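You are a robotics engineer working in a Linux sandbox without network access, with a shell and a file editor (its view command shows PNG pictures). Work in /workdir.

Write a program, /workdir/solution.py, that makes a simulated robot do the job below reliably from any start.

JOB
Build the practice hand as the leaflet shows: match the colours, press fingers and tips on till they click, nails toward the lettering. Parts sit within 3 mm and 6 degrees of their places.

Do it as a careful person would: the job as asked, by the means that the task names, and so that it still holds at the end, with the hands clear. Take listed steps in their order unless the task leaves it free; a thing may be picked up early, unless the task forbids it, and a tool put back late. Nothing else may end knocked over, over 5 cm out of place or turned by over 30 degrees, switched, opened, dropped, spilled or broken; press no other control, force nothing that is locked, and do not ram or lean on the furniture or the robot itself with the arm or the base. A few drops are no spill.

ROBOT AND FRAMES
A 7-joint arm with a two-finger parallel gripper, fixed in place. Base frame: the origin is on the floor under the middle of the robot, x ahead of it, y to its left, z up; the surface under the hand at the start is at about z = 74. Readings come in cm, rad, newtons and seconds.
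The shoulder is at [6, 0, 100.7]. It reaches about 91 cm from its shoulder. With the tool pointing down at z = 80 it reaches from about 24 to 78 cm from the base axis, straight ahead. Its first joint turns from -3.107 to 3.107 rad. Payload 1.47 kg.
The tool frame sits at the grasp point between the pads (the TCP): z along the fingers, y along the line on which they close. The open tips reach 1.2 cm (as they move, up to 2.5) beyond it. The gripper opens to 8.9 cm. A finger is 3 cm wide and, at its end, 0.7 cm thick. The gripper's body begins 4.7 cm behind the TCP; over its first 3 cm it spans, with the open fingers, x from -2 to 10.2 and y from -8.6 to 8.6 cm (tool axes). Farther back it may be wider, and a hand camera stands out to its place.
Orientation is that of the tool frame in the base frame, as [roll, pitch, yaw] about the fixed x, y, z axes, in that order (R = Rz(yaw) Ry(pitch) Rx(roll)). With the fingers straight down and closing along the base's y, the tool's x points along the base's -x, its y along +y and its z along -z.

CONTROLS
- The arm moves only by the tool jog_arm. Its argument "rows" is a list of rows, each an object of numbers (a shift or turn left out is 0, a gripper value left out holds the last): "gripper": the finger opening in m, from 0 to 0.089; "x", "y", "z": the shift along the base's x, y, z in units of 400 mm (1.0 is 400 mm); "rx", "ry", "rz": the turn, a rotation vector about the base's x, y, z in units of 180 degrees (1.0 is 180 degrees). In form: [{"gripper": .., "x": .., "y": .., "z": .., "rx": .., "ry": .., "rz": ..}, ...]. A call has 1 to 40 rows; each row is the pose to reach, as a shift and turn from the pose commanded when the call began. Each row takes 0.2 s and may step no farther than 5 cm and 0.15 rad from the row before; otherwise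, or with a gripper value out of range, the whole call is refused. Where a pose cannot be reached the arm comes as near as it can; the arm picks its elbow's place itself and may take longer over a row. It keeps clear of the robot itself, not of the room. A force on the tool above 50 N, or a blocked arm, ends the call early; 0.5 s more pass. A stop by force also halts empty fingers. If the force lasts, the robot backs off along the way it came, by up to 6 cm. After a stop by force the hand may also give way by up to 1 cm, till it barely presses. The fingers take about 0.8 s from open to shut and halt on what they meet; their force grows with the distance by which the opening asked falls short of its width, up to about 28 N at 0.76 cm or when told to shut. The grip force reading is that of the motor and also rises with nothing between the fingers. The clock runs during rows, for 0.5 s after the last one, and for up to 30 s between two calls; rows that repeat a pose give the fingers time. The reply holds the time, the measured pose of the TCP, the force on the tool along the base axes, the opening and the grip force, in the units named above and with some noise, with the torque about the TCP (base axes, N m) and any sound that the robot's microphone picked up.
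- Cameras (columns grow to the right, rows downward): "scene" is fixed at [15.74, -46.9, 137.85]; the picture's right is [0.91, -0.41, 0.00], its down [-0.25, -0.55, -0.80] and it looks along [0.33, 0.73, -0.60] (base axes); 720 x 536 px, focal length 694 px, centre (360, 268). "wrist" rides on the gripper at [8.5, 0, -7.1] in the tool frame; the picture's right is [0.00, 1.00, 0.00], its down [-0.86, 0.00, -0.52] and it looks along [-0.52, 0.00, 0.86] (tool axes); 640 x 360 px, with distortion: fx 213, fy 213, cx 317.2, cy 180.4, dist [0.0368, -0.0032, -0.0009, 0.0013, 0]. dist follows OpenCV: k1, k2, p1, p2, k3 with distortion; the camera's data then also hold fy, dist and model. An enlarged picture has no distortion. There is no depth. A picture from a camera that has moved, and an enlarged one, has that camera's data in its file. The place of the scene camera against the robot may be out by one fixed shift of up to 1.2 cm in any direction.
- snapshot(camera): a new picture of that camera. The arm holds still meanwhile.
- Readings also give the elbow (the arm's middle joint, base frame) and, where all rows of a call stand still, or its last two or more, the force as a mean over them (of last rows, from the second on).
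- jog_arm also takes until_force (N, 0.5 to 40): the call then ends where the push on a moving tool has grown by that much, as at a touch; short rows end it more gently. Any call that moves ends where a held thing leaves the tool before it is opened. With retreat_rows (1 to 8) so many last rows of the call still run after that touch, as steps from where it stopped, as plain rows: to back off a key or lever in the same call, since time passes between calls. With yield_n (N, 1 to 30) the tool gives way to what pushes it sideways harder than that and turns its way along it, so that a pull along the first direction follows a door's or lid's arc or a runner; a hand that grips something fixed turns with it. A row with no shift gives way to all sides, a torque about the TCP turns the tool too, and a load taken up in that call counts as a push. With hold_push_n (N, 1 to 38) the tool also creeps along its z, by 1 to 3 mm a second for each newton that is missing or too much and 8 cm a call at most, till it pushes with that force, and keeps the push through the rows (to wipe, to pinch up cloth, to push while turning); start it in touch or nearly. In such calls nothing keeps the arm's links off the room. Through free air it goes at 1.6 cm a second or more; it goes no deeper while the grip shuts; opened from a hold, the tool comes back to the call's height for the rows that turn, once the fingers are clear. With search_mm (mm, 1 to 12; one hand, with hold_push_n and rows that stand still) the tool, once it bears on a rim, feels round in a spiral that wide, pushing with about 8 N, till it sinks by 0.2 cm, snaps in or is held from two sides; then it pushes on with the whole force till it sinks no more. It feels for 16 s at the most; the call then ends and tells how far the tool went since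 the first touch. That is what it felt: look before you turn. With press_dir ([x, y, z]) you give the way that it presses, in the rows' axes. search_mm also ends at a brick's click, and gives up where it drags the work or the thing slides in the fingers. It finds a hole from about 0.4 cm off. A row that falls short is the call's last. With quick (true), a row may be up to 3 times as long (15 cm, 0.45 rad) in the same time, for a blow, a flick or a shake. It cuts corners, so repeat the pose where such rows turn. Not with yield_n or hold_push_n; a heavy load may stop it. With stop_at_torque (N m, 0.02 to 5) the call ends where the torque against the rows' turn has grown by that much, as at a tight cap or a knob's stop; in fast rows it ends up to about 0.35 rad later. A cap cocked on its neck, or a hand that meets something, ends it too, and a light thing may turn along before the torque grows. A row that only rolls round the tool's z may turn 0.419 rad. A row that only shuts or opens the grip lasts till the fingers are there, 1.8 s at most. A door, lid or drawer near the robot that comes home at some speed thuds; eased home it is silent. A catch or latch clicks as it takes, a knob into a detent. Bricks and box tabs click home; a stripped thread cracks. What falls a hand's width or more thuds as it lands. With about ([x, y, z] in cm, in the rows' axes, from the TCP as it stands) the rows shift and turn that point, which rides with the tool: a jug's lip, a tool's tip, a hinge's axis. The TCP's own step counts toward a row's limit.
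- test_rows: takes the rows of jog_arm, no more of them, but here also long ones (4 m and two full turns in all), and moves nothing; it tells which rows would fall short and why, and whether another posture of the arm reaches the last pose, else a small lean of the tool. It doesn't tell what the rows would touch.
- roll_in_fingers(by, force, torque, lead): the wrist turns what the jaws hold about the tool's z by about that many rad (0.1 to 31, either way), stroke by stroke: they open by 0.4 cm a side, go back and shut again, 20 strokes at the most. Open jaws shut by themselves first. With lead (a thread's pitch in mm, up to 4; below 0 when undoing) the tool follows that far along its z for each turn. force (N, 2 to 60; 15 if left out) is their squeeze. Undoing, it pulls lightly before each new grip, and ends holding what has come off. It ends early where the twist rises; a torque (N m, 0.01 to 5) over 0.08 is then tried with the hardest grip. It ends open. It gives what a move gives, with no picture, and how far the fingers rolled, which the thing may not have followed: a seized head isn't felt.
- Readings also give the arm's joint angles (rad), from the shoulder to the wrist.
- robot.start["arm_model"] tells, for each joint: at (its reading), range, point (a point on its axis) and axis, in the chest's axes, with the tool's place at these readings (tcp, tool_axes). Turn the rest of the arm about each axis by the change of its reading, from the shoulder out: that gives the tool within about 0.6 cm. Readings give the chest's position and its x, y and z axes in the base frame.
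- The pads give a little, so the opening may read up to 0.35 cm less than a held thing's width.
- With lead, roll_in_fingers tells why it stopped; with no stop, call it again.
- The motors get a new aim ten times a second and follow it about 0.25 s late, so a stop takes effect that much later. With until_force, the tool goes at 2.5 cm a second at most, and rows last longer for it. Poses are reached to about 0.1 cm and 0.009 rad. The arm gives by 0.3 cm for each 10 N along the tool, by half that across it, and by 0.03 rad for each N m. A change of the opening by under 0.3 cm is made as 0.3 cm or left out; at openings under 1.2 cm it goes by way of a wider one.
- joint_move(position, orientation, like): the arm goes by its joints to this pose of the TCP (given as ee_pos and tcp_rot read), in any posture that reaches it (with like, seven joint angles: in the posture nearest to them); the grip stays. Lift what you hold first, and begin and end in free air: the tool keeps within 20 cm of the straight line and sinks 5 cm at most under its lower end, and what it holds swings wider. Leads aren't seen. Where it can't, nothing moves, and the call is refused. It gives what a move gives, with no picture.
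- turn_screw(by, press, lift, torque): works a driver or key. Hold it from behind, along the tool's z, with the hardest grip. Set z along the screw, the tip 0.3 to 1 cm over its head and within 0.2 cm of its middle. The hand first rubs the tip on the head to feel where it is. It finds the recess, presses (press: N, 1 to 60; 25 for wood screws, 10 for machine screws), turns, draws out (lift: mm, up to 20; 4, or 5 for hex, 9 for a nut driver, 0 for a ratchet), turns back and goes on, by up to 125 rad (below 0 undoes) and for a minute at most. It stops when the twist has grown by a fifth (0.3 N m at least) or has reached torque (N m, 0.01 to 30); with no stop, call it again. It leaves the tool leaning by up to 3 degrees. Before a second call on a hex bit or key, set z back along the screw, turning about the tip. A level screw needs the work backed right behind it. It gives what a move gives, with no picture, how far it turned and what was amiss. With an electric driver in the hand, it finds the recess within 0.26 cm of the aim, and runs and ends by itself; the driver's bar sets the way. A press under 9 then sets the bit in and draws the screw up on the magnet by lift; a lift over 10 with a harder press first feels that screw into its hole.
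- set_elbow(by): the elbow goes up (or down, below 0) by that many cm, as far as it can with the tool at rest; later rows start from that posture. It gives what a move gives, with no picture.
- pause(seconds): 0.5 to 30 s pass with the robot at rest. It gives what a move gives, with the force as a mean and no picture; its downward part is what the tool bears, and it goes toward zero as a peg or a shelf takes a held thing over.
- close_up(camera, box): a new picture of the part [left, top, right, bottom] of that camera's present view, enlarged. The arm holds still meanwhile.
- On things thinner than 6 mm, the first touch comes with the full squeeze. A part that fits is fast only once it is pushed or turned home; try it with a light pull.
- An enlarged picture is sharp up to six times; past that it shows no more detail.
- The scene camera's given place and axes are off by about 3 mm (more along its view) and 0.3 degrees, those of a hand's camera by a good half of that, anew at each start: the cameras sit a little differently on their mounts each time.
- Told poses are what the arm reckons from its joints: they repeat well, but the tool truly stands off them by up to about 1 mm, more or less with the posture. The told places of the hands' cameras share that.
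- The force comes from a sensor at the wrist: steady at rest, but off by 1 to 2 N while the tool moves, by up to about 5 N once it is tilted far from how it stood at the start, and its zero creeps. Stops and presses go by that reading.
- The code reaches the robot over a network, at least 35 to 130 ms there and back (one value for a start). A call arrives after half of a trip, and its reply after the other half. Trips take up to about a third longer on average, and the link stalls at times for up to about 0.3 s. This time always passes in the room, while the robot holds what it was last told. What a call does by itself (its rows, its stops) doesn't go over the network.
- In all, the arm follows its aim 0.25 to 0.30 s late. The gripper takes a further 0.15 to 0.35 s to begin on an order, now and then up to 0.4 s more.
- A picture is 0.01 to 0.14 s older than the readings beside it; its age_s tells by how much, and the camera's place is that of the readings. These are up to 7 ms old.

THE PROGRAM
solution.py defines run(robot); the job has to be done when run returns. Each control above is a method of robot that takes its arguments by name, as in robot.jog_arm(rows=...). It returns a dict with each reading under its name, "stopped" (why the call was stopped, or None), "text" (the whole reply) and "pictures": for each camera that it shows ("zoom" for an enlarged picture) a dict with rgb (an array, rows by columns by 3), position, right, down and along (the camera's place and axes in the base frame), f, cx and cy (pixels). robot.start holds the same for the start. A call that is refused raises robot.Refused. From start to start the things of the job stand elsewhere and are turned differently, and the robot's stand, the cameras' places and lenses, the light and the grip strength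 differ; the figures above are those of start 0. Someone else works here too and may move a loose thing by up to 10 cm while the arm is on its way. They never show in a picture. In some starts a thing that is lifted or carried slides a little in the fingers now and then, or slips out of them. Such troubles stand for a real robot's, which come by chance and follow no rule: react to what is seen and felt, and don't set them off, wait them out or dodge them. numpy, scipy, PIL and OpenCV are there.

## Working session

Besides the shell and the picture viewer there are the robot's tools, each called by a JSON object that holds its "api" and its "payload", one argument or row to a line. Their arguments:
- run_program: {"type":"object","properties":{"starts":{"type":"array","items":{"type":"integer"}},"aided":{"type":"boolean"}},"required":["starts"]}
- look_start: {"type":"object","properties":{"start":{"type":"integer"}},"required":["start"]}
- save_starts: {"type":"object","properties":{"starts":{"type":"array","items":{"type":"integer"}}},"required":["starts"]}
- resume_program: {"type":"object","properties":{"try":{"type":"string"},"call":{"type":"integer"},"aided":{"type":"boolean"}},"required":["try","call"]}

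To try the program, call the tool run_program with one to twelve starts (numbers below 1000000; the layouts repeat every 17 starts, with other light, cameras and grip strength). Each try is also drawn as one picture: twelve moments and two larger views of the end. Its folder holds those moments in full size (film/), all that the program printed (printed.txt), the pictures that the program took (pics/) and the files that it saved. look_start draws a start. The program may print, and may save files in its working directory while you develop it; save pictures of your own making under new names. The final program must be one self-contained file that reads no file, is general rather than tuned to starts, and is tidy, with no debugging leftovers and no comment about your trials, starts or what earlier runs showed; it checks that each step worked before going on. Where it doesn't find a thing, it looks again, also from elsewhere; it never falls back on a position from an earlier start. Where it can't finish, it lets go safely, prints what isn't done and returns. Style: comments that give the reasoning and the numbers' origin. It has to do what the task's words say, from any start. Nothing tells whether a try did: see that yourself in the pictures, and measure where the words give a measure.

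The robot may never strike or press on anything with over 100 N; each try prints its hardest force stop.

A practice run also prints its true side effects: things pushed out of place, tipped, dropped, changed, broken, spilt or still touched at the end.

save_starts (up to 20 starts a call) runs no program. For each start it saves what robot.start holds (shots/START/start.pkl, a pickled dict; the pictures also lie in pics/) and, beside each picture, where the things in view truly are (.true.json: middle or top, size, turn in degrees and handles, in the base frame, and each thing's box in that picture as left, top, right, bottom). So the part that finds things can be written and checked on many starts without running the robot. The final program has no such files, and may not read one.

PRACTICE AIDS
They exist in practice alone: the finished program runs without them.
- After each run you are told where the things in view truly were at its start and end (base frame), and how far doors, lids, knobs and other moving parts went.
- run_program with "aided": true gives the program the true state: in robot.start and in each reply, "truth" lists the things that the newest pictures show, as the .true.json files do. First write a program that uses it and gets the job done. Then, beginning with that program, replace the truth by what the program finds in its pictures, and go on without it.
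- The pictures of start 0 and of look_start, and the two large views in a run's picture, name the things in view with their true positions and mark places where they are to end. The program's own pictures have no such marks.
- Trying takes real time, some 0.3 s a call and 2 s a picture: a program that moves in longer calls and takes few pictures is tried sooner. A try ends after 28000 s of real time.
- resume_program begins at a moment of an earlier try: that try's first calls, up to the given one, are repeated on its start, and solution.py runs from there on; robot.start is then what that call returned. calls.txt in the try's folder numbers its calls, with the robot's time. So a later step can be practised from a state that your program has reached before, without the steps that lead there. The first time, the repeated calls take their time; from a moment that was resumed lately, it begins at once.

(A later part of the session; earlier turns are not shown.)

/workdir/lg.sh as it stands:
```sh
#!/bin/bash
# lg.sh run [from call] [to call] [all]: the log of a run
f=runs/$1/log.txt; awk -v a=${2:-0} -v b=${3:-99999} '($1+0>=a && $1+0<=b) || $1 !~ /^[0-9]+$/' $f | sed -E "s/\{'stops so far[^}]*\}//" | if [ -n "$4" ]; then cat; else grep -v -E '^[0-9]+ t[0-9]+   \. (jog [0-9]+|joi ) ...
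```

```bash
cd /workdir && ./lg.sh 028_start13 119 440 | cut -c1-170 | head -150
```

```text
119 t128 confirm ring q 0.97 v1 moved [-0.00 -0.08 0.01] 0.0 T(0) d[0.01 0.00 -0.04] tilt 0/0 yaw 156/156
119 t128 seated ring [-0.03 0.08 0.01] [0.0 -0.0 0.0] T(0) d[0.01 0.00 -0.04] tilt 0/0 yaw 156/156
119 t128 ==== build palm 1 cpu 21
120 t132   . jog 13  [-1.85 60.84 96.65] F [-0.2 0.5 -0.2] o 5.40 0.00   
121 t133   . pau  {'seconds': 0.5} [-1.87 60.80 96.66] F [0.0 0.5 -0.3] o 5.40 0.10   
125 t134   . jog 2  [-0.55 65.16 97.58] F [0.0 0.0 0.3] o 5.40 0.00   
126 t135   . pau  {'seconds': 0.5} [-0.54 65.18 97.53] F [0.2 0.3 -0.1] o 5.40 0.20   
129 t135 grasp palm stand merit -1.27 lean 59 camz 0.86 w 7.40 open 8.80 q [1.5 0.7 0.3 2.0 -2.4 0.7 2.6]
130 t137   . jog 1  [-0.54 65.18 97.54] F [0.1 0.3 -0.1] o 8.80 0.00   
131 t139   . jog 8  [9.42 68.15 91.17] F [0.7 -0.3 -0.2] o 8.80 0.10   
132 t141   . jog 7  [-2.74 62.33 79.51] F [0.2 0.7 0.1] o 8.80 0.00   
132 t141  travelled 15 [1.5 0.6 0.3 2.0 -2.3 0.7 2.6] [0.3 -0.0 -0.4 -0.0 0.0 -0.1 0.2]
133 t142   . pau  {'seconds': 0.5} [-2.73 62.34 79.48] F [0.0 0.3 -0.1] o 8.80 0.10   
134 t142 grasp palm stand merit -1.24 lean 59 camz 0.86 w 7.40 open 8.80 q [1.5 0.7 0.3 2.0 -2.4 0.7 2.6]
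135 t143   . jog 1  [-2.75 62.34 79.49] F [0.2 0.1 0.2] o 8.80 0.00   
136 t145   . jog 7 {'until_force': 4.0} [-2.77 62.37 76.53] F [0.3 0.2 0.0] o 8.80 0.10   
137 t147   . jog 1  [-2.68 62.37 76.51] F [0.8 0.6 2.6] o 7.40 27.60   
138 t149   . jog 2  [-2.70 62.42 78.57] F [0.0 0.1 -0.9] o 7.40 27.40   
139 t150   . pau  {'seconds': 0.5} [-2.70 62.43 78.57] F [0.3 0.1 -1.0] o 7.40 27.70   
140 t150 held palm q 0.27 slid [-0.15 0.05 0.00] turned [-0.4 -0.3 0.1] T(0) d[-0.05 -0.61 0.91] tilt 93/81 yaw 164/164
140 t150 held palm q 0.97 slid [-0.60 0.01 1.07] turned [0.1 -11.9 -0.1] T(0) d[0.08 0.06 -0.02] tilt 82/81 yaw 164/164
140 t150   == step palm 2 cpu 23
141 t152   . jog 2  [-2.74 62.37 80.56] F [0.2 0.3 -1.3] o 7.40 27.40   
142 t155   . jog 13  [33.47 53.62 90.03] F [0.8 -0.1 -1.1] o 7.40 28.00   
143 t158   . jog 12  [50.89 27.71 87.03] F [0.3 0.0 -1.3] o 7.40 27.90   
143 t158  travelled 25 [0.7 0.3 0.0 2.0 -0.5 0.9 -1.3] [0.3 0.0 -0.3 0.0 0.1 -0.0 -0.1]
144 t160   . pau  {'seconds': 0.5} [50.88 27.71 87.03] F [0.3 -0.1 -1.4] o 7.40 27.40   
145 t160 held palm q 0.42 slid [-0.03 0.01 0.00] turned [-0.1 -0.1 0.3] T(0) d[-1.62 1.69 -0.71] tilt 0/31 yaw -135/-135
145 t160 held palm q 0.43 slid [-0.19 -0.01 0.09] turned [0.1 -1.5 0.0] T(0) d[-1.51 1.55 -0.73] tilt 2/31 yaw -135/-135
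146 t161   . jog 2 {'until_force': 5.0} [50.85 27.68 86.44] F [0.2 -0.1 -1.2] o 7.40 27.60   
147 t163   . jog 11 {'until_force': 3.0} [50.84 27.76 84.50] F [0.0 0.0 -0.6] o 7.40 27.70  stopped in row 9: FORCE 
147 t163 set down [-0.04 0.04 -0.50]
148 t164   . jog 1  [50.84 27.76 84.50] F [-0.1 0.0 0.0] o 8.40 0.00   
149 t165   . jog 2  [50.84 27.70 86.47] F [0.1 0.0 -0.2] o 8.40 0.00   
149 t165   == step palm 3 cpu 24
150 t167   . jog 7  [49.75 25.20 93.05] F [-0.1 0.0 -0.3] o 8.40 0.10   
151 t169   . jog 7  [48.15 23.27 100.23] F [-0.1 -0.1 -0.2] o 8.40 0.10   
151 t169  travelled 14 [0.5 -0.1 0.0 2.2 0.1 0.9 -0.4] [0.4 -0.0 -0.4 -0.0 -0.1 -0.0 0.1]
152 t170   . pau  {'seconds': 0.5} [48.17 23.26 100.24] F [-0.1 0.1 -0.2] o 8.40 0.00   
155 t170 confirm palm q 0.02 v1 moved [-0.02 0.22 0.00] 4.0 T(0) d[1.20 -0.79 3.56] tilt 0/94 yaw -131/-131
155 t170 recognise palm [0.96] T(0) d[-0.01 0.03 -0.03] tilt 94/94 yaw -131/-131
155 t170 PRINT Trying again: the palm has moved
155 t170   == step palm 4 cpu 25
156 t174   . jog 7  [52.70 24.48 98.94] F [-0.1 0.2 -0.4] o 8.40 0.00   
157 t176   . jog 7  [56.48 24.85 96.80] F [0.2 0.3 0.0] o 8.40 0.00   
157 t176  travelled 14 [0.2 0.4 0.2 1.5 0.1 1.4 -2.1] [0.4 0.0 -0.6 -0.0 0.2 0.1 -0.1]
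158 t177   . pau  {'seconds': 0.5} [56.53 24.82 96.80] F [0.2 0.2 -0.2] o 8.40 0.10   
162 t178   . jog 3  [48.62 31.40 96.00] F [0.5 -0.1 -0.3] o 8.40 0.00   
162 t178  travelled 3 [0.5 0.2 0.1 1.8 -0.0 1.1 -1.8] [0.4 0.0 -0.5 0.0 0.1 -0.0 -0.1]
163 t180   . pau  {'seconds': 0.5} [48.55 31.46 96.02] F [0.1 0.2 -0.3] o 8.40 0.10   
166 t180 grasp palm shift merit -4.00 lean 29 camz -0.48 w 5.00 open 6.60 q [0.6 0.5 0.0 2.0 -0.8 0.7 -1.2]
167 t182   . jog 1  [48.62 31.31 95.90] F [0.3 0.0 -0.1] o 6.60 0.10   
168 t185   . jog 8  [53.79 25.09 80.68] F [0.5 -0.1 -0.2] o 6.60 0.00   
168 t185  travelled 8 [0.6 0.4 0.0 2.0 -0.8 0.8 -1.2] [0.5 0.0 -0.5 0.0 0.3 -0.1 -0.2]
169 t186   . pau  {'seconds': 0.5} [53.76 25.08 80.67] F [0.4 0.0 0.0] o 6.60 0.10   
170 t186 grasp palm shift merit -4.00 lean 29 camz -0.48 w 5.00 open 6.60 q [0.6 0.5 0.0 2.0 -0.8 0.7 -1.2]
171 t187   . jog 1  [53.82 25.04 80.72] F [0.3 -0.2 0.1] o 6.60 0.00   
172 t189   . jog 7 {'until_force': 4.0} [53.77 25.13 77.73] F [0.2 -0.1 -0.4] o 6.60 0.10   
173 t190   . jog 1  [53.77 25.10 77.72] F [0.5 0.2 0.1] o 5.20 27.80   
174 t191   . jog 2  [53.78 25.05 79.67] F [0.5 -0.1 -1.5] o 5.20 27.20   
175 t192   . pau  {'seconds': 0.5} [53.78 25.05 79.64] F [0.4 -0.1 -1.7] o 5.20 27.20   
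176 t192 held palm q 0.93 slid [0.01 -0.01 0.01] turned [-0.4 -0.2 -0.1] T(0) d[-0.00 -0.04 0.04] tilt 94/94 yaw -131/-131
176 t192   == step palm 5 cpu 26
177 t195   . jog 1  [54.22 22.86 79.71] F [0.1 0.1 -1.4] o 5.20 27.70   
177 t195  travelled 1 [0.5 0.4 0.0 2.1 -0.7 0.7 -1.3] [0.5 0.0 -0.5 0.0 0.3 -0.1 -0.2]
178 t196   . pau  {'seconds': 0.5} [54.22 22.85 79.70] F [0.0 0.1 -1.4] o 5.20 27.10   
179 t196 held palm q 0.94 slid [0.00 0.00 0.01] turned [0.0 -0.0 -0.0] T(0) d[0.05 -0.04 -0.04] tilt 90/90 yaw -131/-131
180 t197   . jog 2 {'until_force': 5.0} [54.24 22.85 79.25] F [0.2 -0.1 -1.4] o 5.20 27.10   
181 t199   . jog 11 {'until_force': 3.0} [54.33 22.84 77.66] F [0.0 0.0 0.0] o 5.20 27.80  stopped in row 8: FORCE 
181 t199 set down [0.09 0.04 -0.03]
182 t200   . jog 1  [54.23 22.84 77.67] F [0.4 -0.3 -0.2] o 6.20 0.00   
183 t201   . jog 2  [54.19 22.83 80.65] F [0.2 -0.1 -0.2] o 6.20 0.10   
183 t201   == step palm 6 cpu 27
184 t204   . jog 13  [51.84 26.97 88.76] F [0.3 -0.2 -0.3] o 6.20 0.10   
185 t208   . jog 13  [46.91 30.71 97.05] F [0.3 -0.2 -0.2] o 6.20 0.10   
185 t208  travelled 26 [0.9 0.1 -0.1 1.9 -0.3 1.1 1.5] [0.7 0.0 -0.7 0.0 0.1 -0.0 -0.1]
186 t209   . pau  {'seconds': 0.5} [46.92 30.70 97.02] F [0.2 -0.2 -0.1] o 6.20 0.00   
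190 t210   . jog 3  [54.84 24.30 96.17] F [0.0 0.0 -0.1] o 6.20 0.10   
190 t210  travelled 3 [0.5 0.3 -0.1 1.7 0.0 1.2 1.1] [0.6 0.1 -0.7 -0.0 0.3 0.0 -0.2]
191 t211   . pau  {'seconds': 0.5} [54.84 24.31 96.18] F [0.0 0.1 -0.2] o 6.20 0.10   
194 t211 grasp palm stand merit -0.36 lean 61 camz 0.87 w 7.40 open 8.80 q [1.2 0.7 -0.2 2.0 -1.1 1.1 2.5]
195 t213   . jog 1  [54.84 24.31 96.18] F [0.0 0.0 -0.2] o 8.80 0.00   
196 t214   . set  {'by': 2.80010117387053} [54.83 24.33 96.17] F [0.1 0.0 -0.2] o 8.80 0.00   {'out of reach, approached as far as the arm can': 'row 1'}
196 t214 elbow 0.80 [0.39 0.05 -0.45 -0.00 0.15 0.02 -0.11]
197 t218   . jog 11  [47.14 29.06 79.56] F [0.3 0.1 0.2] o 8.80 0.10   
197 t218  travelled 11 [1.1 0.6 -0.1 2.0 -1.1 1.2 2.5] [0.7 0.2 -0.8 0.1 0.5 -0.4 -0.3]
198 t219   . pau  {'seconds': 0.5} [47.16 29.05 79.59] F [0.5 -0.2 0.1] o 8.80 0.10   
199 t219 grasp palm stand merit -0.23 lean 59 camz 0.85 w 7.40 open 8.80 q [1.2 0.6 -0.2 2.0 -1.1 1.1 2.5]
200 t220   . jog 1  [47.17 28.89 79.80] F [0.4 -0.2 0.1] o 8.80 0.00   
201 t222   . jog 7 {'until_force': 4.0} [47.20 28.85 76.79] F [0.6 -0.3 0.3] o 8.80 0.00   
202 t224   . jog 1  [47.18 28.89 76.82] F [0.6 -0.2 0.1] o 7.40 27.70   
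203 t225   . jog 2  [47.16 28.80 78.77] F [0.5 -0.2 -0.7] o 7.40 27.00   
204 t226   . pau  {'seconds': 0.5} [47.17 28.82 78.77] F [0.5 -0.3 -0.4] o 7.40 27.80   
205 t226 held palm q 0.33 slid [-0.12 -0.02 0.02] turned [0.1 -0.3 -0.0] T(0) d[-0.40 0.50 0.86] tilt 93/82 yaw -131/-131
205 t226 held palm q 0.97 slid [-0.56 0.05 1.06] turned [0.1 -11.6 1.0] T(0) d[0.04 -0.00 -0.05] tilt 82/82 yaw -131/-131
205 t226   == step palm 7 cpu 28
206 t227   . jog 2  [47.18 28.87 80.81] F [0.6 -0.1 -1.0] o 7.40 27.30   
207 t229   . set  {'by': 5.557146804062725} [47.14 28.93 80.84] F [0.7 0.0 -0.7] o 7.40 27.40   {'out of reach, approached as far as the arm can': 'row 1'}
207 t229 elbow 3.56 [0.25 0.04 -0.28 0.02 0.13 -0.11 -0.06]
208 t231   . jog 10  [48.05 27.91 88.36] F [0.6 -0.1 -1.2] o 7.40 27.30   
209 t234   . jog 10  [49.71 27.65 88.17] F [-0.3 0.1 -1.1] o 7.40 27.90   
210 t237   . jog 9  [51.28 28.40 86.89] F [0.0 0.0 -1.3] o 7.40 27.30   
211 t238   . pau  {'seconds': 0.5} [51.30 28.40 86.91] F [0.1 0.0 -1.4] o 7.40 27.20   
212 t238 held palm q 0.49 slid [-0.01 0.00 -0.00] turned [0.1 0.1 0.1] T(0) d[-0.45 1.67 -0.39] tilt 0/22 yaw 15/14
212 t238 held palm q 0.53 slid [-0.35 -0.03 0.10] turned [0.5 -4.2 0.1] T(0) d[-0.39 1.32 -0.35] tilt 4/22 yaw 15/14
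213 t239   . jog 2 {'until_force': 5.0} [51.34 28.30 86.33] F [0.2 0.0 -1.5] o 7.40 27.00   
214 t241   . jog 11 {'until_force': 3.0} [51.36 28.37 84.75] F [0.1 0.2 0.0] o 7.40 27.40  stopped in row 8: FORCE 
214 t241 set down [0.00 0.05 -0.11]
215 t242   . jog 1  [51.36 28.37 84.75] F [0.4 0.1 0.0] o 8.40 0.00   
216 t243   . jog 2  [51.37 28.30 86.79] F [0.1 0.2 -0.4] o 8.40 0.10   
216 t243   == step palm 8 cpu 29
217 t246   . jog 7  [48.04 26.88 94.24] F [0.0 0.3 -0.9] o 8.40 0.10   
218 t247   . jog 7  [44.19 24.81 100.36] F [0.4 0.2 -0.2] o 8.40 0.10   
219 t248   . pau  {'seconds': 0.5} [44.22 24.82 100.38] F [0.1 0.0 -0.3] o 8.40 0.10   
222 t248 confirm palm q 0.00 v1 moved [-0.20 0.28 0.00] 7.8 T(0) d[1.51 -4.19 3.55] tilt 0/94 yaw 23/-6
222 t248 confirm red tip q 0.07 v1 moved [0.05 0.01 0.10] 1.7 T(0) d[-0.89 -1.61 -0.01] tilt 92/90 yaw -66/29
222 t248 recognise palm [0.94] T(0) d[-0.06 0.09 -0.14] tilt 93/94 yaw -6/-6
222 t248 recognise red tip [0.76, 0.63, 0.49, 0.36] T(0) d[0.62 1.85 0.44] tilt 100/90 yaw 102/29
222 t248 PRINT Trying again: the palm has moved
222 t248   == step palm 9 cpu 31
223 t253   . jog 10  [48.02 24.62 96.69] F [0.2 0.0 -0.3] o 8.40 0.10   
223 t253  travelled 10 [0.4 -0.0 0.1 2.1 0.3 0.9 -1.2] [0.4 0.0 -0.4 -0.0 -0.0 0.0 0.0]
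224 t254   . pau  {'seconds': 0.5} [48.00 24.61 96.69] F [0.3 -0.1 -0.3] o 8.40 0.00   
228 t256   . jog 3  [49.15 34.92 95.83] F [0.4 -0.1 0.2] o 8.40 0.10   
228 t256  travelled 3 [0.6 0.3 0.1 1.7 -0.0 1.2 -0.8] [0.3 0.0 -0.4 -0.0 0.1 -0.0 -0.1]
229 t257   . pau  {'seconds': 0.5} [49.11 34.98 95.79] F [0.2 0.1 -0.1] o 8.40 0.10   
232 t257 grasp palm shift merit -3.97 lean 29 camz -0.48 w 5.00 open 6.60 q [0.7 0.6 0.0 1.7 -0.4 1.2 -0.5]
233 t258   . jog 1  [49.10 34.97 95.79] F [0.1 0.2 -0.1] o 6.60 0.10   
234 t261   . jog 8  [49.58 26.53 80.72] F [0.2 0.1 -0.4] o 6.60 0.20   
234 t261  travelled 8 [0.7 0.6 0.0 1.7 -0.4 1.2 -0.6] [0.3 0.0 -0.4 0.0 0.2 -0.1 -0.2]
235 t262   . pau  {'seconds': 0.5} [49.55 26.57 80.74] F [0.3 0.1 -0.3] o 6.60 0.00   
236 t262 grasp palm shift merit -3.97 lean 28 camz -0.47 w 5.00 open 6.60 q [0.7 0.6 0.0 1.7 -0.4 1.2 -0.5]
237 t263   . jog 1  [49.61 26.66 80.57] F [0.3 0.2 -0.3] o 6.60 0.00   
238 t265   . jog 7 {'until_force': 4.0} [49.59 26.63 77.62] F [0.4 0.4 -0.1] o 6.60 0.10   
239 t266   . jog 1  [49.59 26.63 77.63] F [0.5 0.3 -0.2] o 5.20 28.10   
240 t268   . jog 2  [49.59 26.68 79.58] F [0.5 0.0 -1.6] o 5.20 27.90   
241 t268   . pau  {'seconds': 0.5} [49.58 26.67 79.57] F [0.4 0.0 -1.4] o 5.20 27.10   
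242 t268 held palm q 0.95 slid [0.02 0.05 0.01] turned [0.8 -0.4 0.5] T(0) d[-0.04 -0.02 -0.05] tilt 94/94 yaw -6/-6
242 t268   == step palm 10 cpu 32
243 t271   . jog 3  [52.14 25.50 79.55] F [0.3 0.0 -1.7] o 5.20 27.30   
243 t271  travelled 3 [0.6 0.5 0.0 1.8 -0.5 1.0 -0.8] [0.3 0.0 -0.4 0.0 0.2 -0.1 -0.2]
244 t272   . pau  {'seconds': 0.5} [52.12 25.49 79.63] F [0.4 -0.1 -1.7] o 5.20 27.80   
245 t272 held palm q 0.93 slid [0.00 -0.00 0.01] turned [0.1 -0.1 0.0] T(0) d[-0.05 -0.08 -0.01] tilt 90/90 yaw 9/9
246 t273   . jog 2 {'until_force': 5.0} [52.11 25.56 79.06] F [0.2 0.0 -1.5] o 5.20 27.80   
247 t275   . jog 11 {'until_force': 3.0} [52.12 25.60 77.58] F [0.4 0.1 -0.2] o 5.20 26.80  stopped in row 8: FORCE 
247 t275 set down [0.00 0.04 -0.02]
248 t276   . jog 1  [52.12 25.60 77.59] F [0.5 0.1 -0.2] o 6.20 0.10   
249 t277   . jog 2  [52.11 25.58 80.56] F [0.2 0.1 -0.4] o 6.20 0.00   
249 t277   == step palm 11 cpu 33
250 t281   . jog 13  [51.83 31.05 88.52] F [0.4 0.0 -0.2] o 6.20 0.00   
```

```bash
cd /workdir && ./lg.sh 028_start13 286 582 | grep -v "pau\|travelled\|jog [0-9]*  \[" | cut -c1-170 | head -150
```

```text
291 t318 confirm red tip q 0.55 v2 moved [0.01 -0.04 -0.01] 8.1 T(0) d[0.67 1.98 -0.04] tilt 104/90 yaw 86/29
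291 t318 grasp palm stand merit -0.42 lean 61 camz 0.87 w 7.40 open 8.80 q [1.1 1.0 -0.2 1.4 -0.7 1.5 2.5]
295 t325 grasp palm stand merit -0.17 lean 59 camz 0.86 w 7.40 open 8.80 q [1.1 1.0 -0.2 1.4 -0.7 1.5 2.4]
297 t328   . jog 7 {'until_force': 4.0} [49.51 32.52 76.70] F [0.4 0.2 0.3] o 8.80 0.10   
299 t331 PRINT Trying again: the jaws missed the palm
299 t331   == step palm 14 cpu 36
301 t333   . set  {'by': 3.0203202706441914} [49.51 32.49 79.70] F [0.4 -0.1 0.1] o 8.80 0.00   {'out of reach, approached as far as the arm can': 'row 1'}
301 t333 elbow 1.02 [0.14 0.03 -0.19 0.01 0.14 -0.06 -0.07]
311 t339 confirm red tip q 0.59 v2 moved [0.05 -0.06 0.00] 7.6 T(0) d[0.71 1.96 -0.03] tilt 102/90 yaw 84/29
311 t339 grasp palm stand merit -0.45 lean 60 camz 0.86 w 7.40 open 8.80 q [1.1 1.0 -0.2 1.4 -0.7 1.5 2.5]
315 t345 grasp palm stand merit -0.44 lean 59 camz 0.86 w 7.40 open 8.80 q [1.1 1.0 -0.2 1.4 -0.7 1.5 2.4]
317 t348   . jog 7 {'until_force': 4.0} [49.36 32.87 76.35] F [0.3 -0.2 0.0] o 8.80 0.00   
321 t352 held palm q 0.32 slid [0.04 -0.01 -0.00] turned [-0.1 0.1 -0.1] T(0) d[-0.21 0.32 1.02] tilt 94/81 yaw 24/23
321 t352 held palm q 0.95 slid [-0.67 0.01 0.93] turned [-0.2 -12.2 0.7] T(0) d[-0.05 -0.08 -0.07] tilt 82/81 yaw 23/23
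321 t352   == step palm 15 cpu 37
326 t361 held palm q 0.54 slid [-0.05 0.01 -0.01] turned [-0.3 -0.0 -0.1] T(0) d[1.17 1.05 -0.39] tilt 0/22 yaw 135/134
326 t361 held palm q 0.54 slid [-0.14 0.00 0.02] turned [-0.1 -1.2 0.0] T(0) d[1.10 0.99 -0.38] tilt 1/22 yaw 135/134
327 t362   . jog 2 {'until_force': 5.0} [49.54 32.18 86.58] F [0.2 0.2 -1.4] o 7.40 27.30   
328 t364   . jog 11 {'until_force': 3.0} [49.54 32.16 85.00] F [0.4 0.3 -0.1] o 7.40 27.40  stopped in row 8: FORCE 
328 t364 set down [0.02 0.05 -0.10]
330 t367   == step palm 16 cpu 38
336 t372 confirm palm q 0.02 v1 moved [0.27 0.28 0.00] 1.8 T(0) d[-2.34 -2.53 3.56] tilt 0/94 yaw 133/134
336 t372 confirm red tip q 0.17 v1 moved [0.37 0.16 0.03] 1.8 T(0) d[-3.67 4.38 -0.00] tilt 101/90 yaw 110/-44
336 t372 confirm green tip q 0.00 v1 moved [0.00 0.00 0.08] 1.2 T(0) d[-2.61 -0.41 -0.04] tilt 92/92 yaw 76/31
336 t372 confirm purple tip q 0.68 v1 moved [-0.02 0.11 0.03] 4.0 T(0) d[0.01 -0.06 0.12] tilt 92/92 yaw -62/-60
336 t372 confirm blue finger q 0.05 v1 moved [0.03 0.03 0.05] 3.9 T(0) d[-1.32 -0.68 0.05] tilt 92/91 yaw 26/26
336 t372 recognise palm [0.93] T(0) d[0.06 -0.05 -0.17] tilt 94/94 yaw 134/134
336 t372 recognise red tip [0.66, 0.54, 0.42, 0.27] T(0) d[-3.55 4.62 -0.40] tilt 84/90 yaw 112/-44
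336 t372 recognise green tip [0.85, 0.81, 0.65, 0.58] T(0) d[0.11 0.10 -0.45] tilt 92/92 yaw 33/31
336 t372 recognise blue finger [0.7] T(0) d[-0.17 -0.04 0.03] tilt 97/91 yaw 23/26
336 t372 PRINT Trying again: the palm has moved
336 t372   == step palm 17 cpu 40
346 t382 confirm red tip q 0.46 v2 moved [0.07 0.02 -0.02] 7.0 T(0) d[-3.42 4.82 0.04] tilt 91/91 yaw 105/-38
346 t382 grasp palm shift merit -3.95 lean 29 camz -0.49 w 5.00 open 6.60 q [0.6 0.9 0.0 1.3 -0.0 1.5 -0.1]
350 t388 grasp palm shift merit -3.96 lean 28 camz -0.47 w 5.00 open 6.60 q [0.6 0.8 0.0 1.4 -0.0 1.4 -0.1]
352 t391   . jog 7 {'until_force': 4.0} [48.46 31.24 77.61] F [0.0 0.3 -0.1] o 6.60 0.00   
356 t395 held palm q 0.94 slid [0.07 -0.02 0.03] turned [-0.4 -0.5 -0.5] T(0) d[0.02 0.00 0.01] tilt 94/94 yaw 134/134
356 t395   == step palm 18 cpu 41
360 t409 held palm q 0.92 slid [0.01 0.00 0.01] turned [0.0 -0.1 -0.0] T(0) d[-0.02 0.02 -0.03] tilt 90/90 yaw 29/29
361 t410   . jog 1 {'until_force': 5.0} [27.70 74.89 79.16] F [-0.2 0.2 -1.4] o 5.20 27.60   
362 t412   . jog 11 {'until_force': 3.0} [27.72 74.87 77.59] F [0.0 0.4 -0.4] o 5.20 27.30  stopped in row 8: FORCE 
362 t412 set down [0.05 -0.03 -0.03]
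364 t415   == step palm 19 cpu 49
375 t424 grasp palm stand merit -0.03 lean 60 camz 0.87 w 7.40 open 8.80 q [0.6 1.1 0.6 1.5 1.1 0.5 -2.2]
379 t430 grasp palm stand merit -0.02 lean 59 camz 0.85 w 7.40 open 8.80 q [0.6 1.0 0.5 1.5 1.1 0.5 -2.2]
381 t433   . jog 7 {'until_force': 4.0} [32.31 66.68 76.52] F [0.2 0.6 -0.3] o 8.80 0.00   
383 t436 PRINT Trying again: the jaws missed the palm
383 t436   == step palm 20 cpu 50
385 t439   . set  {'by': 6.310561454945301} [32.37 66.66 79.57] F [-0.1 0.4 -0.2] o 8.76 0.20   {'out of reach, approached as far as the arm can': 'row 1'}
385 t439 elbow 4.31 [-0.13 0.02 0.18 0.01 -0.13 -0.09 0.02]
395 t444 grasp palm stand merit -0.05 lean 65 camz 0.90 w 7.40 open 8.80 q [0.5 1.1 0.7 1.5 1.0 0.5 -2.2]
399 t449 grasp palm stand merit -0.01 lean 63 camz 0.89 w 7.40 open 8.80 q [0.5 1.1 0.7 1.5 1.1 0.5 -2.2]
401 t452   . jog 7 {'until_force': 4.0} [32.33 66.71 76.63] F [0.1 0.4 -0.1] o 8.76 0.00   
403 t455 PRINT Trying again: the jaws missed the palm
403 t455   == step palm 21 cpu 51
405 t457   . set  {'by': 2.6938079494310045} [32.37 66.72 79.62] F [0.2 0.6 -0.1] o 8.76 0.10   {'out of reach, approached as far as the arm can': 'row 1'}
405 t457 elbow 0.69 [-0.12 0.02 0.18 0.00 -0.12 -0.09 0.02]
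415 t462 grasp palm stand merit -1.54 lean 65 camz 0.90 w 7.40 open 8.80 q [0.5 1.1 0.7 1.5 1.0 0.5 -2.2]
419 t467 grasp palm stand merit -1.50 lean 64 camz 0.89 w 7.40 open 8.80 q [0.5 1.1 0.7 1.5 1.1 0.5 -2.2]
421 t470   . jog 7 {'until_force': 4.0} [32.39 66.71 76.64] F [0.2 0.5 0.2] o 8.76 0.10   
425 t474 held palm q 0.33 slid [-0.14 -0.05 0.01] turned [0.4 -0.4 -0.3] T(0) d[0.16 -0.52 0.80] tilt 93/82 yaw 30/29
425 t474 held palm q 0.96 slid [-0.66 0.01 0.91] turned [0.1 -11.4 0.7] T(0) d[-0.05 0.02 -0.06] tilt 82/82 yaw 29/29
425 t474   == step palm 22 cpu 52
430 t483 held palm q 0.43 slid [0.02 0.01 0.00] turned [0.0 0.2 0.2] T(0) d[1.01 1.81 -0.51] tilt 0/26 yaw -30/-30
430 t483 held palm q 0.44 slid [-0.06 -0.05 -0.00] turned [0.6 -0.1 0.1] T(0) d[0.93 1.77 -0.48] tilt 0/26 yaw -30/-30
431 t484   . jog 2 {'until_force': 5.0} [49.47 34.07 86.38] F [0.7 0.5 -1.1] o 7.40 28.40   
432 t486   . jog 11 {'until_force': 3.0} [49.46 34.11 84.61] F [0.1 0.3 -0.2] o 7.40 27.90  stopped in row 9: FORCE 
432 t486 set down [0.03 0.07 -0.30]
434 t488   == step palm 23 cpu 52
440 t494 confirm palm q 0.01 v1 moved [0.24 0.22 -0.00] 3.0 T(0) d[-1.22 -0.67 3.27] tilt 0/93 yaw -33/-46
440 t494 confirm orange tip q 0.65 v1 moved [-0.05 0.01 0.01] 1.8 T(0) d[-0.02 -0.04 -0.05] tilt 92/92 yaw 115/122
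440 t494 confirm purple tip q 0.69 v1 moved [0.05 -0.08 0.02] 6.4 T(0) d[0.04 -0.02 0.03] tilt 92/92 yaw -52/-59
440 t494 recognise palm [0.95] T(0) d[-0.01 -0.03 -0.15] tilt 93/93 yaw -45/-46
440 t494 PRINT Trying again: the palm has moved
440 t494   == step palm 24 cpu 54
450 t502 confirm red tip q 0.57 v2 moved [0.11 0.12 -0.05] 9.4 T(0) d[-2.58 5.72 0.02] tilt 91/94 yaw 109/-85
450 t502 grasp palm shift merit -3.96 lean 29 camz -0.47 w 5.00 open 6.60 q [0.6 0.8 0.0 1.5 0.0 1.4 -0.2]
452 t505   . set  {'by': 2.9521545334544896} [51.64 37.25 96.15] F [0.2 0.2 -0.4] o 6.60 0.00   {'out of reach, approached as far as the arm can': 'row 1'}
452 t505 elbow 0.95 [0.29 0.05 -0.37 -0.00 0.17 0.02 -0.11]
455 t509 grasp palm shift merit -3.96 lean 28 camz -0.46 w 5.00 open 6.60 q [0.6 0.8 0.0 1.5 -0.0 1.4 -0.2]
457 t512   . jog 7 {'until_force': 4.0} [46.98 30.31 77.68] F [0.0 0.6 0.1] o 6.60 0.10   
461 t516 held palm q 0.93 slid [-0.02 -0.00 0.03] turned [0.3 -0.4 -0.1] T(0) d[-0.10 -0.03 -0.03] tilt 93/93 yaw -45/-45
461 t516   == step palm 25 cpu 55
462 t528   . set  {'by': 2.7398673256007555} [46.94 30.29 79.67] F [0.1 0.3 -1.6] o 5.24 28.20   {'out of reach, approached as far as the arm can': 'row 1'}
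462 t528 elbow 0.74 [0.16 0.04 -0.22 -0.01 0.14 0.02 -0.09]
464 t532   . set  {'by': 2.8692151200547187} [42.66 55.06 85.69] F [0.1 0.0 -1.7] o 5.20 27.10   {'out of reach, approached as far as the arm can': 'row 1'}
464 t532 elbow 0.87 [0.15 0.03 -0.24 -0.01 0.18 0.05 -0.09]
467 t536 held palm q 0.22 slid [0.07 -0.02 0.00] turned [-0.1 0.1 -0.2] T(0) d[0.04 -0.01 0.31] tilt 90/95 yaw -165/-165
467 t536 held palm q 0.91 slid [0.13 -0.00 0.34] turned [-0.1 -5.0 -0.0] T(0) d[0.02 0.08 -0.02] tilt 95/95 yaw -165/-165
468 t538   . jog 2 {'until_force': 5.0} [36.67 67.65 79.08] F [0.1 0.2 -1.5] o 5.20 27.10   
469 t540   . jog 11 {'until_force': 3.0} [36.65 67.73 77.56] F [0.1 0.1 -0.1] o 5.20 26.90  stopped in row 8: FORCE 
469 t540 set down [0.00 0.07 -0.04]
471 t542   == step palm 26 cpu 66
472 t543   . set  {'by': 2.7245113518861785} [36.62 67.66 81.54] F [0.2 0.2 -0.3] o 6.20 0.10   {'out of reach, approached as far as the arm can': 'row 1'}
472 t543 elbow 0.72 [0.10 0.03 -0.17 -0.01 0.18 0.05 -0.08]
483 t553 grasp palm stand merit -0.55 lean 59 camz 0.85 w 7.40 open 8.80 q [0.9 0.8 0.0 1.7 1.7 0.8 -2.5]
487 t558 PRINT Trying again: too little room to take the palm that way
487 t558   == step palm 27 cpu 67
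488 t560   . set  {'by': 4.878438027296596} [39.40 58.45 79.91] F [0.2 0.4 -0.1] o 8.80 0.20   {'out of reach, approached as far as the arm can': 'row 1'}
488 t560 elbow 2.88 [-0.17 0.03 0.22 0.00 -0.10 -0.11 0.00]
498 t566 grasp palm shift merit -4.04 lean 29 camz 0.49 w 5.00 open 6.60 q [0.9 1.0 0.3 1.3 0.3 0.6 -1.1]
502 t571 grasp palm shift merit -4.01 lean 28 camz 0.47 w 5.00 open 6.60 q [0.9 1.0 0.3 1.3 0.3 0.6 -1.1]
504 t574   . jog 7 {'until_force': 4.0} [36.81 67.54 77.69] F [0.1 0.2 -0.3] o 6.60 0.10   
508 t578 held palm q 0.76 slid [0.00 -0.02 0.03] turned [-0.2 0.3 0.2] T(0) d[0.05 0.07 0.02] tilt 94/94 yaw -163/-164
508 t578   == step palm 28 cpu 68
512 t584 held palm q 0.72 slid [-0.01 -0.00 0.02] turned [-0.1 0.1 0.1] T(0) d[-0.00 0.04 -0.04] tilt 90/90 yaw -149/-149
513 t585   . jog 1 {'until_force': 5.0} [47.82 33.90 79.23] F [0.3 0.5 -1.3] o 5.20 27.20   
514 t587   . jog 11 {'until_force': 3.0} [47.88 33.91 77.62] F [0.3 0.1 -0.4] o 5.20 27.70  stopped in row 8: FORCE 
514 t587 set down [0.04 0.03 -0.05]
516 t589   == step palm 29 cpu 69
526 t595 grasp palm stand merit -0.15 lean 66 camz 0.91 w 7.40 open 8.80 q [-0.0 0.9 0.2 1.5 0.8 1.4 -2.4]
530 t602 grasp palm stand merit -0.14 lean 64 camz 0.90 w 7.40 open 8.80 q [-0.0 0.9 0.2 1.6 0.8 1.4 -2.4]
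532 t605   . jog 7 {'until_force': 4.0} [52.90 25.81 76.62] F [0.2 0.5 0.0] o 8.80 0.00   
536 t609 held palm q 0.39 slid [-0.00 0.04 0.00] turned [-0.1 0.1 0.0] T(0) d[0.32 -0.39 0.91] tilt 93/82 yaw -149/-148
536 t609 held palm q 0.96 slid [-0.65 -0.03 0.92] turned [0.5 -11.3 -0.4] T(0) d[-0.03 0.01 -0.07] tilt 82/82 yaw -148/-148
536 t609   == step palm 30 cpu 70
541 t618 held palm q 0.56 slid [-0.02 0.02 -0.00] turned [-0.1 0.1 0.3] T(0) d[1.51 -0.07 -0.35] tilt 0/20 yaw 90/90
541 t618 held palm q 0.57 slid [-0.24 0.05 0.04] turned [-0.7 -2.9 -0.1] T(0) d[1.28 -0.11 -0.32] tilt 3/20 yaw 91/90
542 t620   . jog 1 {'until_force': 5.0} [53.15 26.93 86.45] F [0.1 0.4 -1.6] o 7.40 27.20   
543 t622   . jog 11 {'until_force': 3.0} [53.18 26.87 84.90] F [0.5 0.2 -0.2] o 7.40 28.10  stopped in row 8: FORCE 
543 t622 set down [0.08 0.01 -0.02]
545 t624   == step palm 31 cpu 71
551 t629 confirm palm q 0.00 v1 moved [0.00 0.00 0.00] 0.2 T(0) d[5.35 -0.52 -0.05] tilt 0/0 yaw 90/90
551 t629 recognise palm [0.98] T(0) d[-0.09 -0.04 -0.10] tilt 0/0 yaw 90/90
551 t629 PRINT Trying again: the palm has moved
551 t629   == step palm 32 cpu 72
556 t632 grasp palm fit merit -0.05 lean 0 camz 0.00 w 3.20 open 4.80 q [0.5 0.3 0.1 2.2 -0.0 0.7 -0.9]
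560 t636 grasp palm fit merit -0.05 lean 0 camz -0.00 w 3.20 open 4.80 q [0.5 0.3 0.1 2.2 -0.0 0.7 -0.9]
562 t640   . jog 11 {'until_force': 4.0} [46.50 27.36 81.41] F [0.4 0.2 -0.4] o 4.80 0.10   
566 t644 held palm q 0.99 slid [-0.01 -0.01 0.02] turned [0.0 0.1 0.2] T(0) d[-0.03 -0.07 -0.08] tilt 0/0 yaw 90/90
566 t644   == step palm 33 cpu 72
573 t652 held palm q 0.97 slid [-0.02 -0.01 0.01] turned [0.0 -0.0 0.1] T(0) d[-0.02 0.03 -0.09] tilt 0/0 yaw 156/156
575 t653   . jog 3 {'until_force': 5.0} [23.26 57.75 87.15] F [0.4 0.2 -1.6] o 3.08 27.90   
577 t657   . jog 11 {'until_force': 5.0} [23.28 57.82 84.63] F [0.3 -0.3 -0.5] o 3.08 27.80  stopped in row 11: FORCE 
577 t657 slid [0.04 0.04 0.01]
577 t657 eased [0.03 0.03 0.01] 0
579 t660   == step palm 34 cpu 73
582 t661 seated palm [0.01 -0.04 -0.01] [0.0 -0.0 -0.0] T(0) d[-0.03 -0.06 -0.01] tilt 0/0 yaw 156/156
582 t661 ==== build red finger 1 cpu 73
```

```bash
cd /workdir && for r in "296 299" "380 383" "400 403" "316 319"; do ./lg.sh 028_start13 $r all | cut -c1-170; done; ls runs/028_start13/ov | awk '$0>"0290" && $0<"0330"' | head -20; sed -n 1,200p exp/trace.py | head -120
```

```text
296 t326   . jog 1  [49.49 32.52 79.69] F [0.4 -0.1 -0.1] o 8.80 0.00   
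297 t328   . jog 7 {'until_force': 4.0} [49.51 32.52 76.70] F [0.4 0.2 0.3] o 8.80 0.10   
298 t330   . jog 1  [49.49 32.51 76.70] F [0.4 0.1 0.3] o 8.48 27.70   
299 t331   . jog 1  [49.49 32.51 76.69] F [0.5 0.0 0.2] o 8.80 0.10   
299 t331 PRINT Trying again: the jaws missed the palm
299 t331   == step palm 14 cpu 36
380 t431   . jog 1  [32.38 66.64 79.53] F [0.0 0.5 -0.2] o 8.80 0.10   
381 t433   . jog 7 {'until_force': 4.0} [32.31 66.68 76.52] F [0.2 0.6 -0.3] o 8.80 0.00   
382 t435   . jog 1  [32.32 66.68 76.55] F [0.1 0.2 -0.1] o 8.44 28.10   
383 t436   . jog 1  [32.32 66.68 76.55] F [0.1 0.4 -0.1] o 8.76 0.10   
383 t436 PRINT Trying again: the jaws missed the palm
383 t436   == step palm 20 cpu 50
400 t450   . jog 1  [32.29 66.71 79.64] F [0.1 0.6 -0.1] o 8.76 0.00   
401 t452   . jog 7 {'until_force': 4.0} [32.33 66.71 76.63] F [0.1 0.4 -0.1] o 8.76 0.00   
402 t453   . jog 1  [32.33 66.71 76.66] F [0.1 0.6 0.1] o 8.44 27.50   
403 t455   . jog 1  [32.33 66.71 76.66] F [0.0 0.6 -0.1] o 8.76 0.10   
403 t455 PRINT Trying again: the jaws missed the palm
403 t455   == step palm 21 cpu 51
316 t346   . jog 1  [49.35 32.92 79.32] F [0.5 0.0 0.1] o 8.80 0.10   
317 t348   . jog 7 {'until_force': 4.0} [49.36 32.87 76.35] F [0.3 -0.2 0.0] o 8.80 0.00   
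318 t350   . jog 1  [49.35 32.91 76.40] F [0.4 0.1 0.0] o 7.40 28.10   
319 t351   . jog 2  [49.32 32.80 78.37] F [0.5 0.0 -1.3] o 7.40 28.30   
0291_c_red-tip_0.jpg
0311_c_red-tip_0.jpg
0321_h_palm_0.jpg
0326_h_palm_0.jpg


# ======== development harness
import pickle, os, time, traceback, glob
NAMES=lambda p:{'base':'hand base','ring':'wrist ring','palm':'plastic palm'}.get(p.kind) or ('plastic thumb' if p.name=='red finger' else p.colour+(' pegged finger' if p.kind=='finger' else ' nailed fingertip'))
KNOWN=('stopped','time_s','ee_pos','tcp_rot','wrist_force','ft_torque','opening','grip_force','joint angles','elbow','chest position','chest axes','text','truth','pictures',"joints allow a turn about the tool's z of")
class G: n=0; truth={}; b=None; log=None; t=0; k=0
def R(x,d=2): return '['+' '.join(('%.'+str(d)+'f')%v for v in np.ravel(x))+']'
def LOG(*a):
    G.log.write('%d t%.0f '%(G.n,G.t)+' '.join(R(x) if isinstance(x,np.ndarray) else '%.2f'%x if isinstance(x,float) else str(x) for x in a)+'\n'); G.log.flush()
class Spy:
    def __init__(s,robot): s.robot,s.start,s.Refused=robot,robot.start,robot.Refused
    def __getattr__(s,name):
        def call(**kw):
            try: r=getattr(s.robot,name)(**kw)
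            except s.Refused as e: G.n+=1; LOG('  REFUSED',name,e,{k:R(v) for k,v in kw.items() if k!='rows'},R(G.b.arm.joints)); raise
            G.n+=1; G.t=r.get('time_s',G.t)
            for t in r.get('truth') or []: G.truth[t['name']]=dict(t,n=G.n)
            if 'ee_pos' in r:
                o={k:v for k,v in kw.items() if k not in('rows','position','orientation','like','press_dir')}
                LOG('  .',name[:3],len(kw.get('rows',[])) or '',o or '',R(r['ee_pos']),'F',R(r['wrist_force'],1),'o',r['opening'],r['grip_force'],R(r['ft_torque']) if 'hold_push_n' in kw else '',(r['stopped'] or '').replace('the force on the tool changed by as much as was asked','FORCE').split(';')[0][:80],{k:v for k,v in r.items() if k not in KNOWN and not k.startswith('stop') and k!='mean force'} or '')
                if 'search_mm' in kw: LOG('   text',r['text'][:400].replace('\n',' | '))
            return r
        return call
def vs_truth(part,pose):
    t=G.truth.get(NAMES(part))
    if not t: return ''
    return 'T(%d) d%s tilt %.0f/%d yaw %.0f/%d'%(G.n-t['n'],R(part.centre(pose)-t['centre']),angle(pose[:3,2],Z),t['tilt'],heading(pose[:3,0]),t['yaw'])
def overlay(views,things,tag):
    os.makedirs('ov',exist_ok=True)
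    for j,v in enumerate(views):
        im=np.clip(v.rgb[:,:,::-1],0,255).astype(np.uint8).copy()
        for i,(so,T) in enumerate(things):
            try: P,n,c=outline(so,T,v,[t for k,t in enumerate(things) if k!=i])
            except Exception: continue
            for p in v.project(carry(T,P)): im[int(p[1]),int(p[0]):int(p[0])+2]=(255,255,0)
        cv2.imwrite('ov/%04d_%s_%d.jpg'%(G.n,tag.replace(' ','-'),j),im)
def keep(tag,**kw):
    os.makedirs('fits',exist_ok=True); G.k+=1
    kw['views']=[dict(jpg=cv2.imencode('.jpg',np.clip(v.raw[:,:,::-1],0,255).astype(np.uint8),[1,97,cv2.IMWRITE_JPEG_SAMPLING_FACTOR,cv2.IMWRITE_JPEG_SAMPLING_FACTOR_444])[1],f=v.f,c=v.centre,pose=v.pose,hand=getattr(v,'hand_at',None)) for v in kw['views']]
    pickle.dump(dict(kw,state=state(),truth=G.truth),open('fits/%04d_%d_%s.pkl'%(G.n,G.k,tag.replace(' ','-')),'wb'))
_vi=View.__init__
def _init(s,picture,pose,gains=(1,1,1),hand=()):
    _vi(s,picture,pose,gains,hand); s.raw=picture['rgb']
    if hand and G.b: s.hand_at=(G.b.arm.opening,G.b.arm.tool)
View.__init__=_init
def state():
    b=G.b; w=b.world
    return dict(parts=[{k:v for k,v in vars(p).items() if k not in('solid','probes')} for p in w.parts],boards=[p for _,p in w.boards],fixtures=[p for _,p in w.fixtures],
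        mount=b.arm.mount,gains=b.arm.gains,holds=b.holds and b.holds.name,grasp=b.grasp and tuple(b.grasp),tool=b.arm.tool,joints=b.arm.joints,opening=b.arm.opening,n=G.n)
def restore(b,st):
    w=b.world
    for p,d in zip(w.parts,st['parts']): p.right=d['built']; vars(p).update(d)
    w.base.home=w.base.right=True
    w.boards=[(board_solid(B[0]),P) for B,P in zip(BOARDS,st['boards'])]
    w.fixtures=list(zip([pins_solid(*B[1:]) for B in BOARDS]+[leaflet_solid()],st['fixtures']))
    b.arm.mount,b.arm.gains=st['mount'],st['gains']
    b.holds=next((p for p in w.parts if p.name==st['holds']),None); b.grasp=st['grasp'] and Grasp(*st['grasp'])
def TRACE(tag,*a,views=()):
    b=G.b; w=b.world
    if tag=='recognise':
        p,f=a; LOG(tag,p.name,[round(q,2) for q,P in f],vs_truth(p,f[0][1]) if f else '')
    elif tag=='confirm':
        p,P,q=a; LOG(tag if views[0].scale(p.centre())>35 or q<0.7 else 'cfm',p.name,'q',q,'v%d'%len(views),'moved',p.centre(P)-p.centre(),'%.1f'%twist(P,p.pose),vs_truth(p,P))
        if views[0].scale(p.centre())>25 or q<0.7:
            overlay(views[-1:],[(p.solid,P)]+w.things(p)+b.carried(),'c_'+p.name); keep('c_'+p.name,name=p.name,pose=P,views=views)
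    elif tag=='held':
        p,P,q,g=a; T=b.arm.tool; LOG(tag,p.name,'q',q,'slid',T[:3,:3].T@(p.centre(P)-p.centre(g)),'turned',R(np.degrees(T[:3,:3].T@rotvec(P@inverse(g))),1),vs_truth(p,P))
        overlay(views,[(p.solid,P)],'h_'+p.name); keep('h_'+p.name,name=p.name,pose=P,views=views)
    elif tag=='grasp':
        p,g=a; LOG(tag,p.name,g.use,'merit',float(g.merit),'lean %.0f'%angle(g.tool[:3,2],-Z),'camz %.2f'%g.tool[2,0],'w',float(g.width),'open',float(g.opening),'q',R(g.joints,1))
    elif tag=='seated':
        p=a[0]; d=inverse(w.seat(p))@p.pose; LOG(tag,p.name,d[:3,3],R(np.degrees(rotvec(d)),1),vs_truth(p,p.pose))
    elif tag=='build':
        LOG('==== build' if a[1]==1 else '  == step',a[0] and a[0].name,a[1],'cpu %.0f'%time.process_time()); os.makedirs('state',exist_ok=True); pickle.dump(state(),open('state/%d.pkl'%G.n,'wb'))
        if STOP and a[0] and a[0].name==STOP and w.boards: raise SystemExit
    elif tag=='travelled':
        LOG('cfm' if abs(a[2]).max()<0.3 else '',tag,a[0],R(a[1],1),R(a[2],1))
    else:
        LOG(tag,*[x.name if isinstance(x,Part) else x for x in a])
        if views:
            overlay(views,w.things()+w.boards*(tag=='survey')+b.carried(),tag)
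            if tag=='survey': keep(tag,views=views)
_print=print
def print(*a):
    if G.log is not __import__('sys').stdout and G.log: LOG('PRINT',*a)
    _print(*a)
_bi=Builder.__init__
def _binit(s,robot):
    _bi(s,robot); G.b=s
    if RESUME:
        restore(s,pickle.load(open('/workdir/runs/%s/state/%d.pkl'%RESUME,'rb'))); s.survey=lambda:delattr(s,'survey'); G.n=RESUME[1]; s.arm.calibrated=True
Builder.__init__=_binit
_run=run
def run(robot):
    G.log=open('log.txt','w')
    if RESUME:
        st=pickle.load(open('/workdir/runs/%s/start.pkl'%RESUME[0],'rb')); robot.start['arm_model']=st['arm_model']; now=dict(robot.start); robot.start.update(st)
    pickle.dump(dict(robot.start),open('start.pkl','wb'))
    spy=Spy(robot)
    if RESUME:
        _an=Arm.__init__
        def _ainit(s,r): _an(s,r); s.note(robot.jog_arm(rows=[dict(z=0.0)]))
        Arm.__init__=_ainit
    try: _run(spy)
    except SystemExit: pass
    except Exception: LOG(traceback.format_exc()); _print(traceback.format_exc()[-600:])
    LOG('END cpu %.0f'%time.process_time())
```

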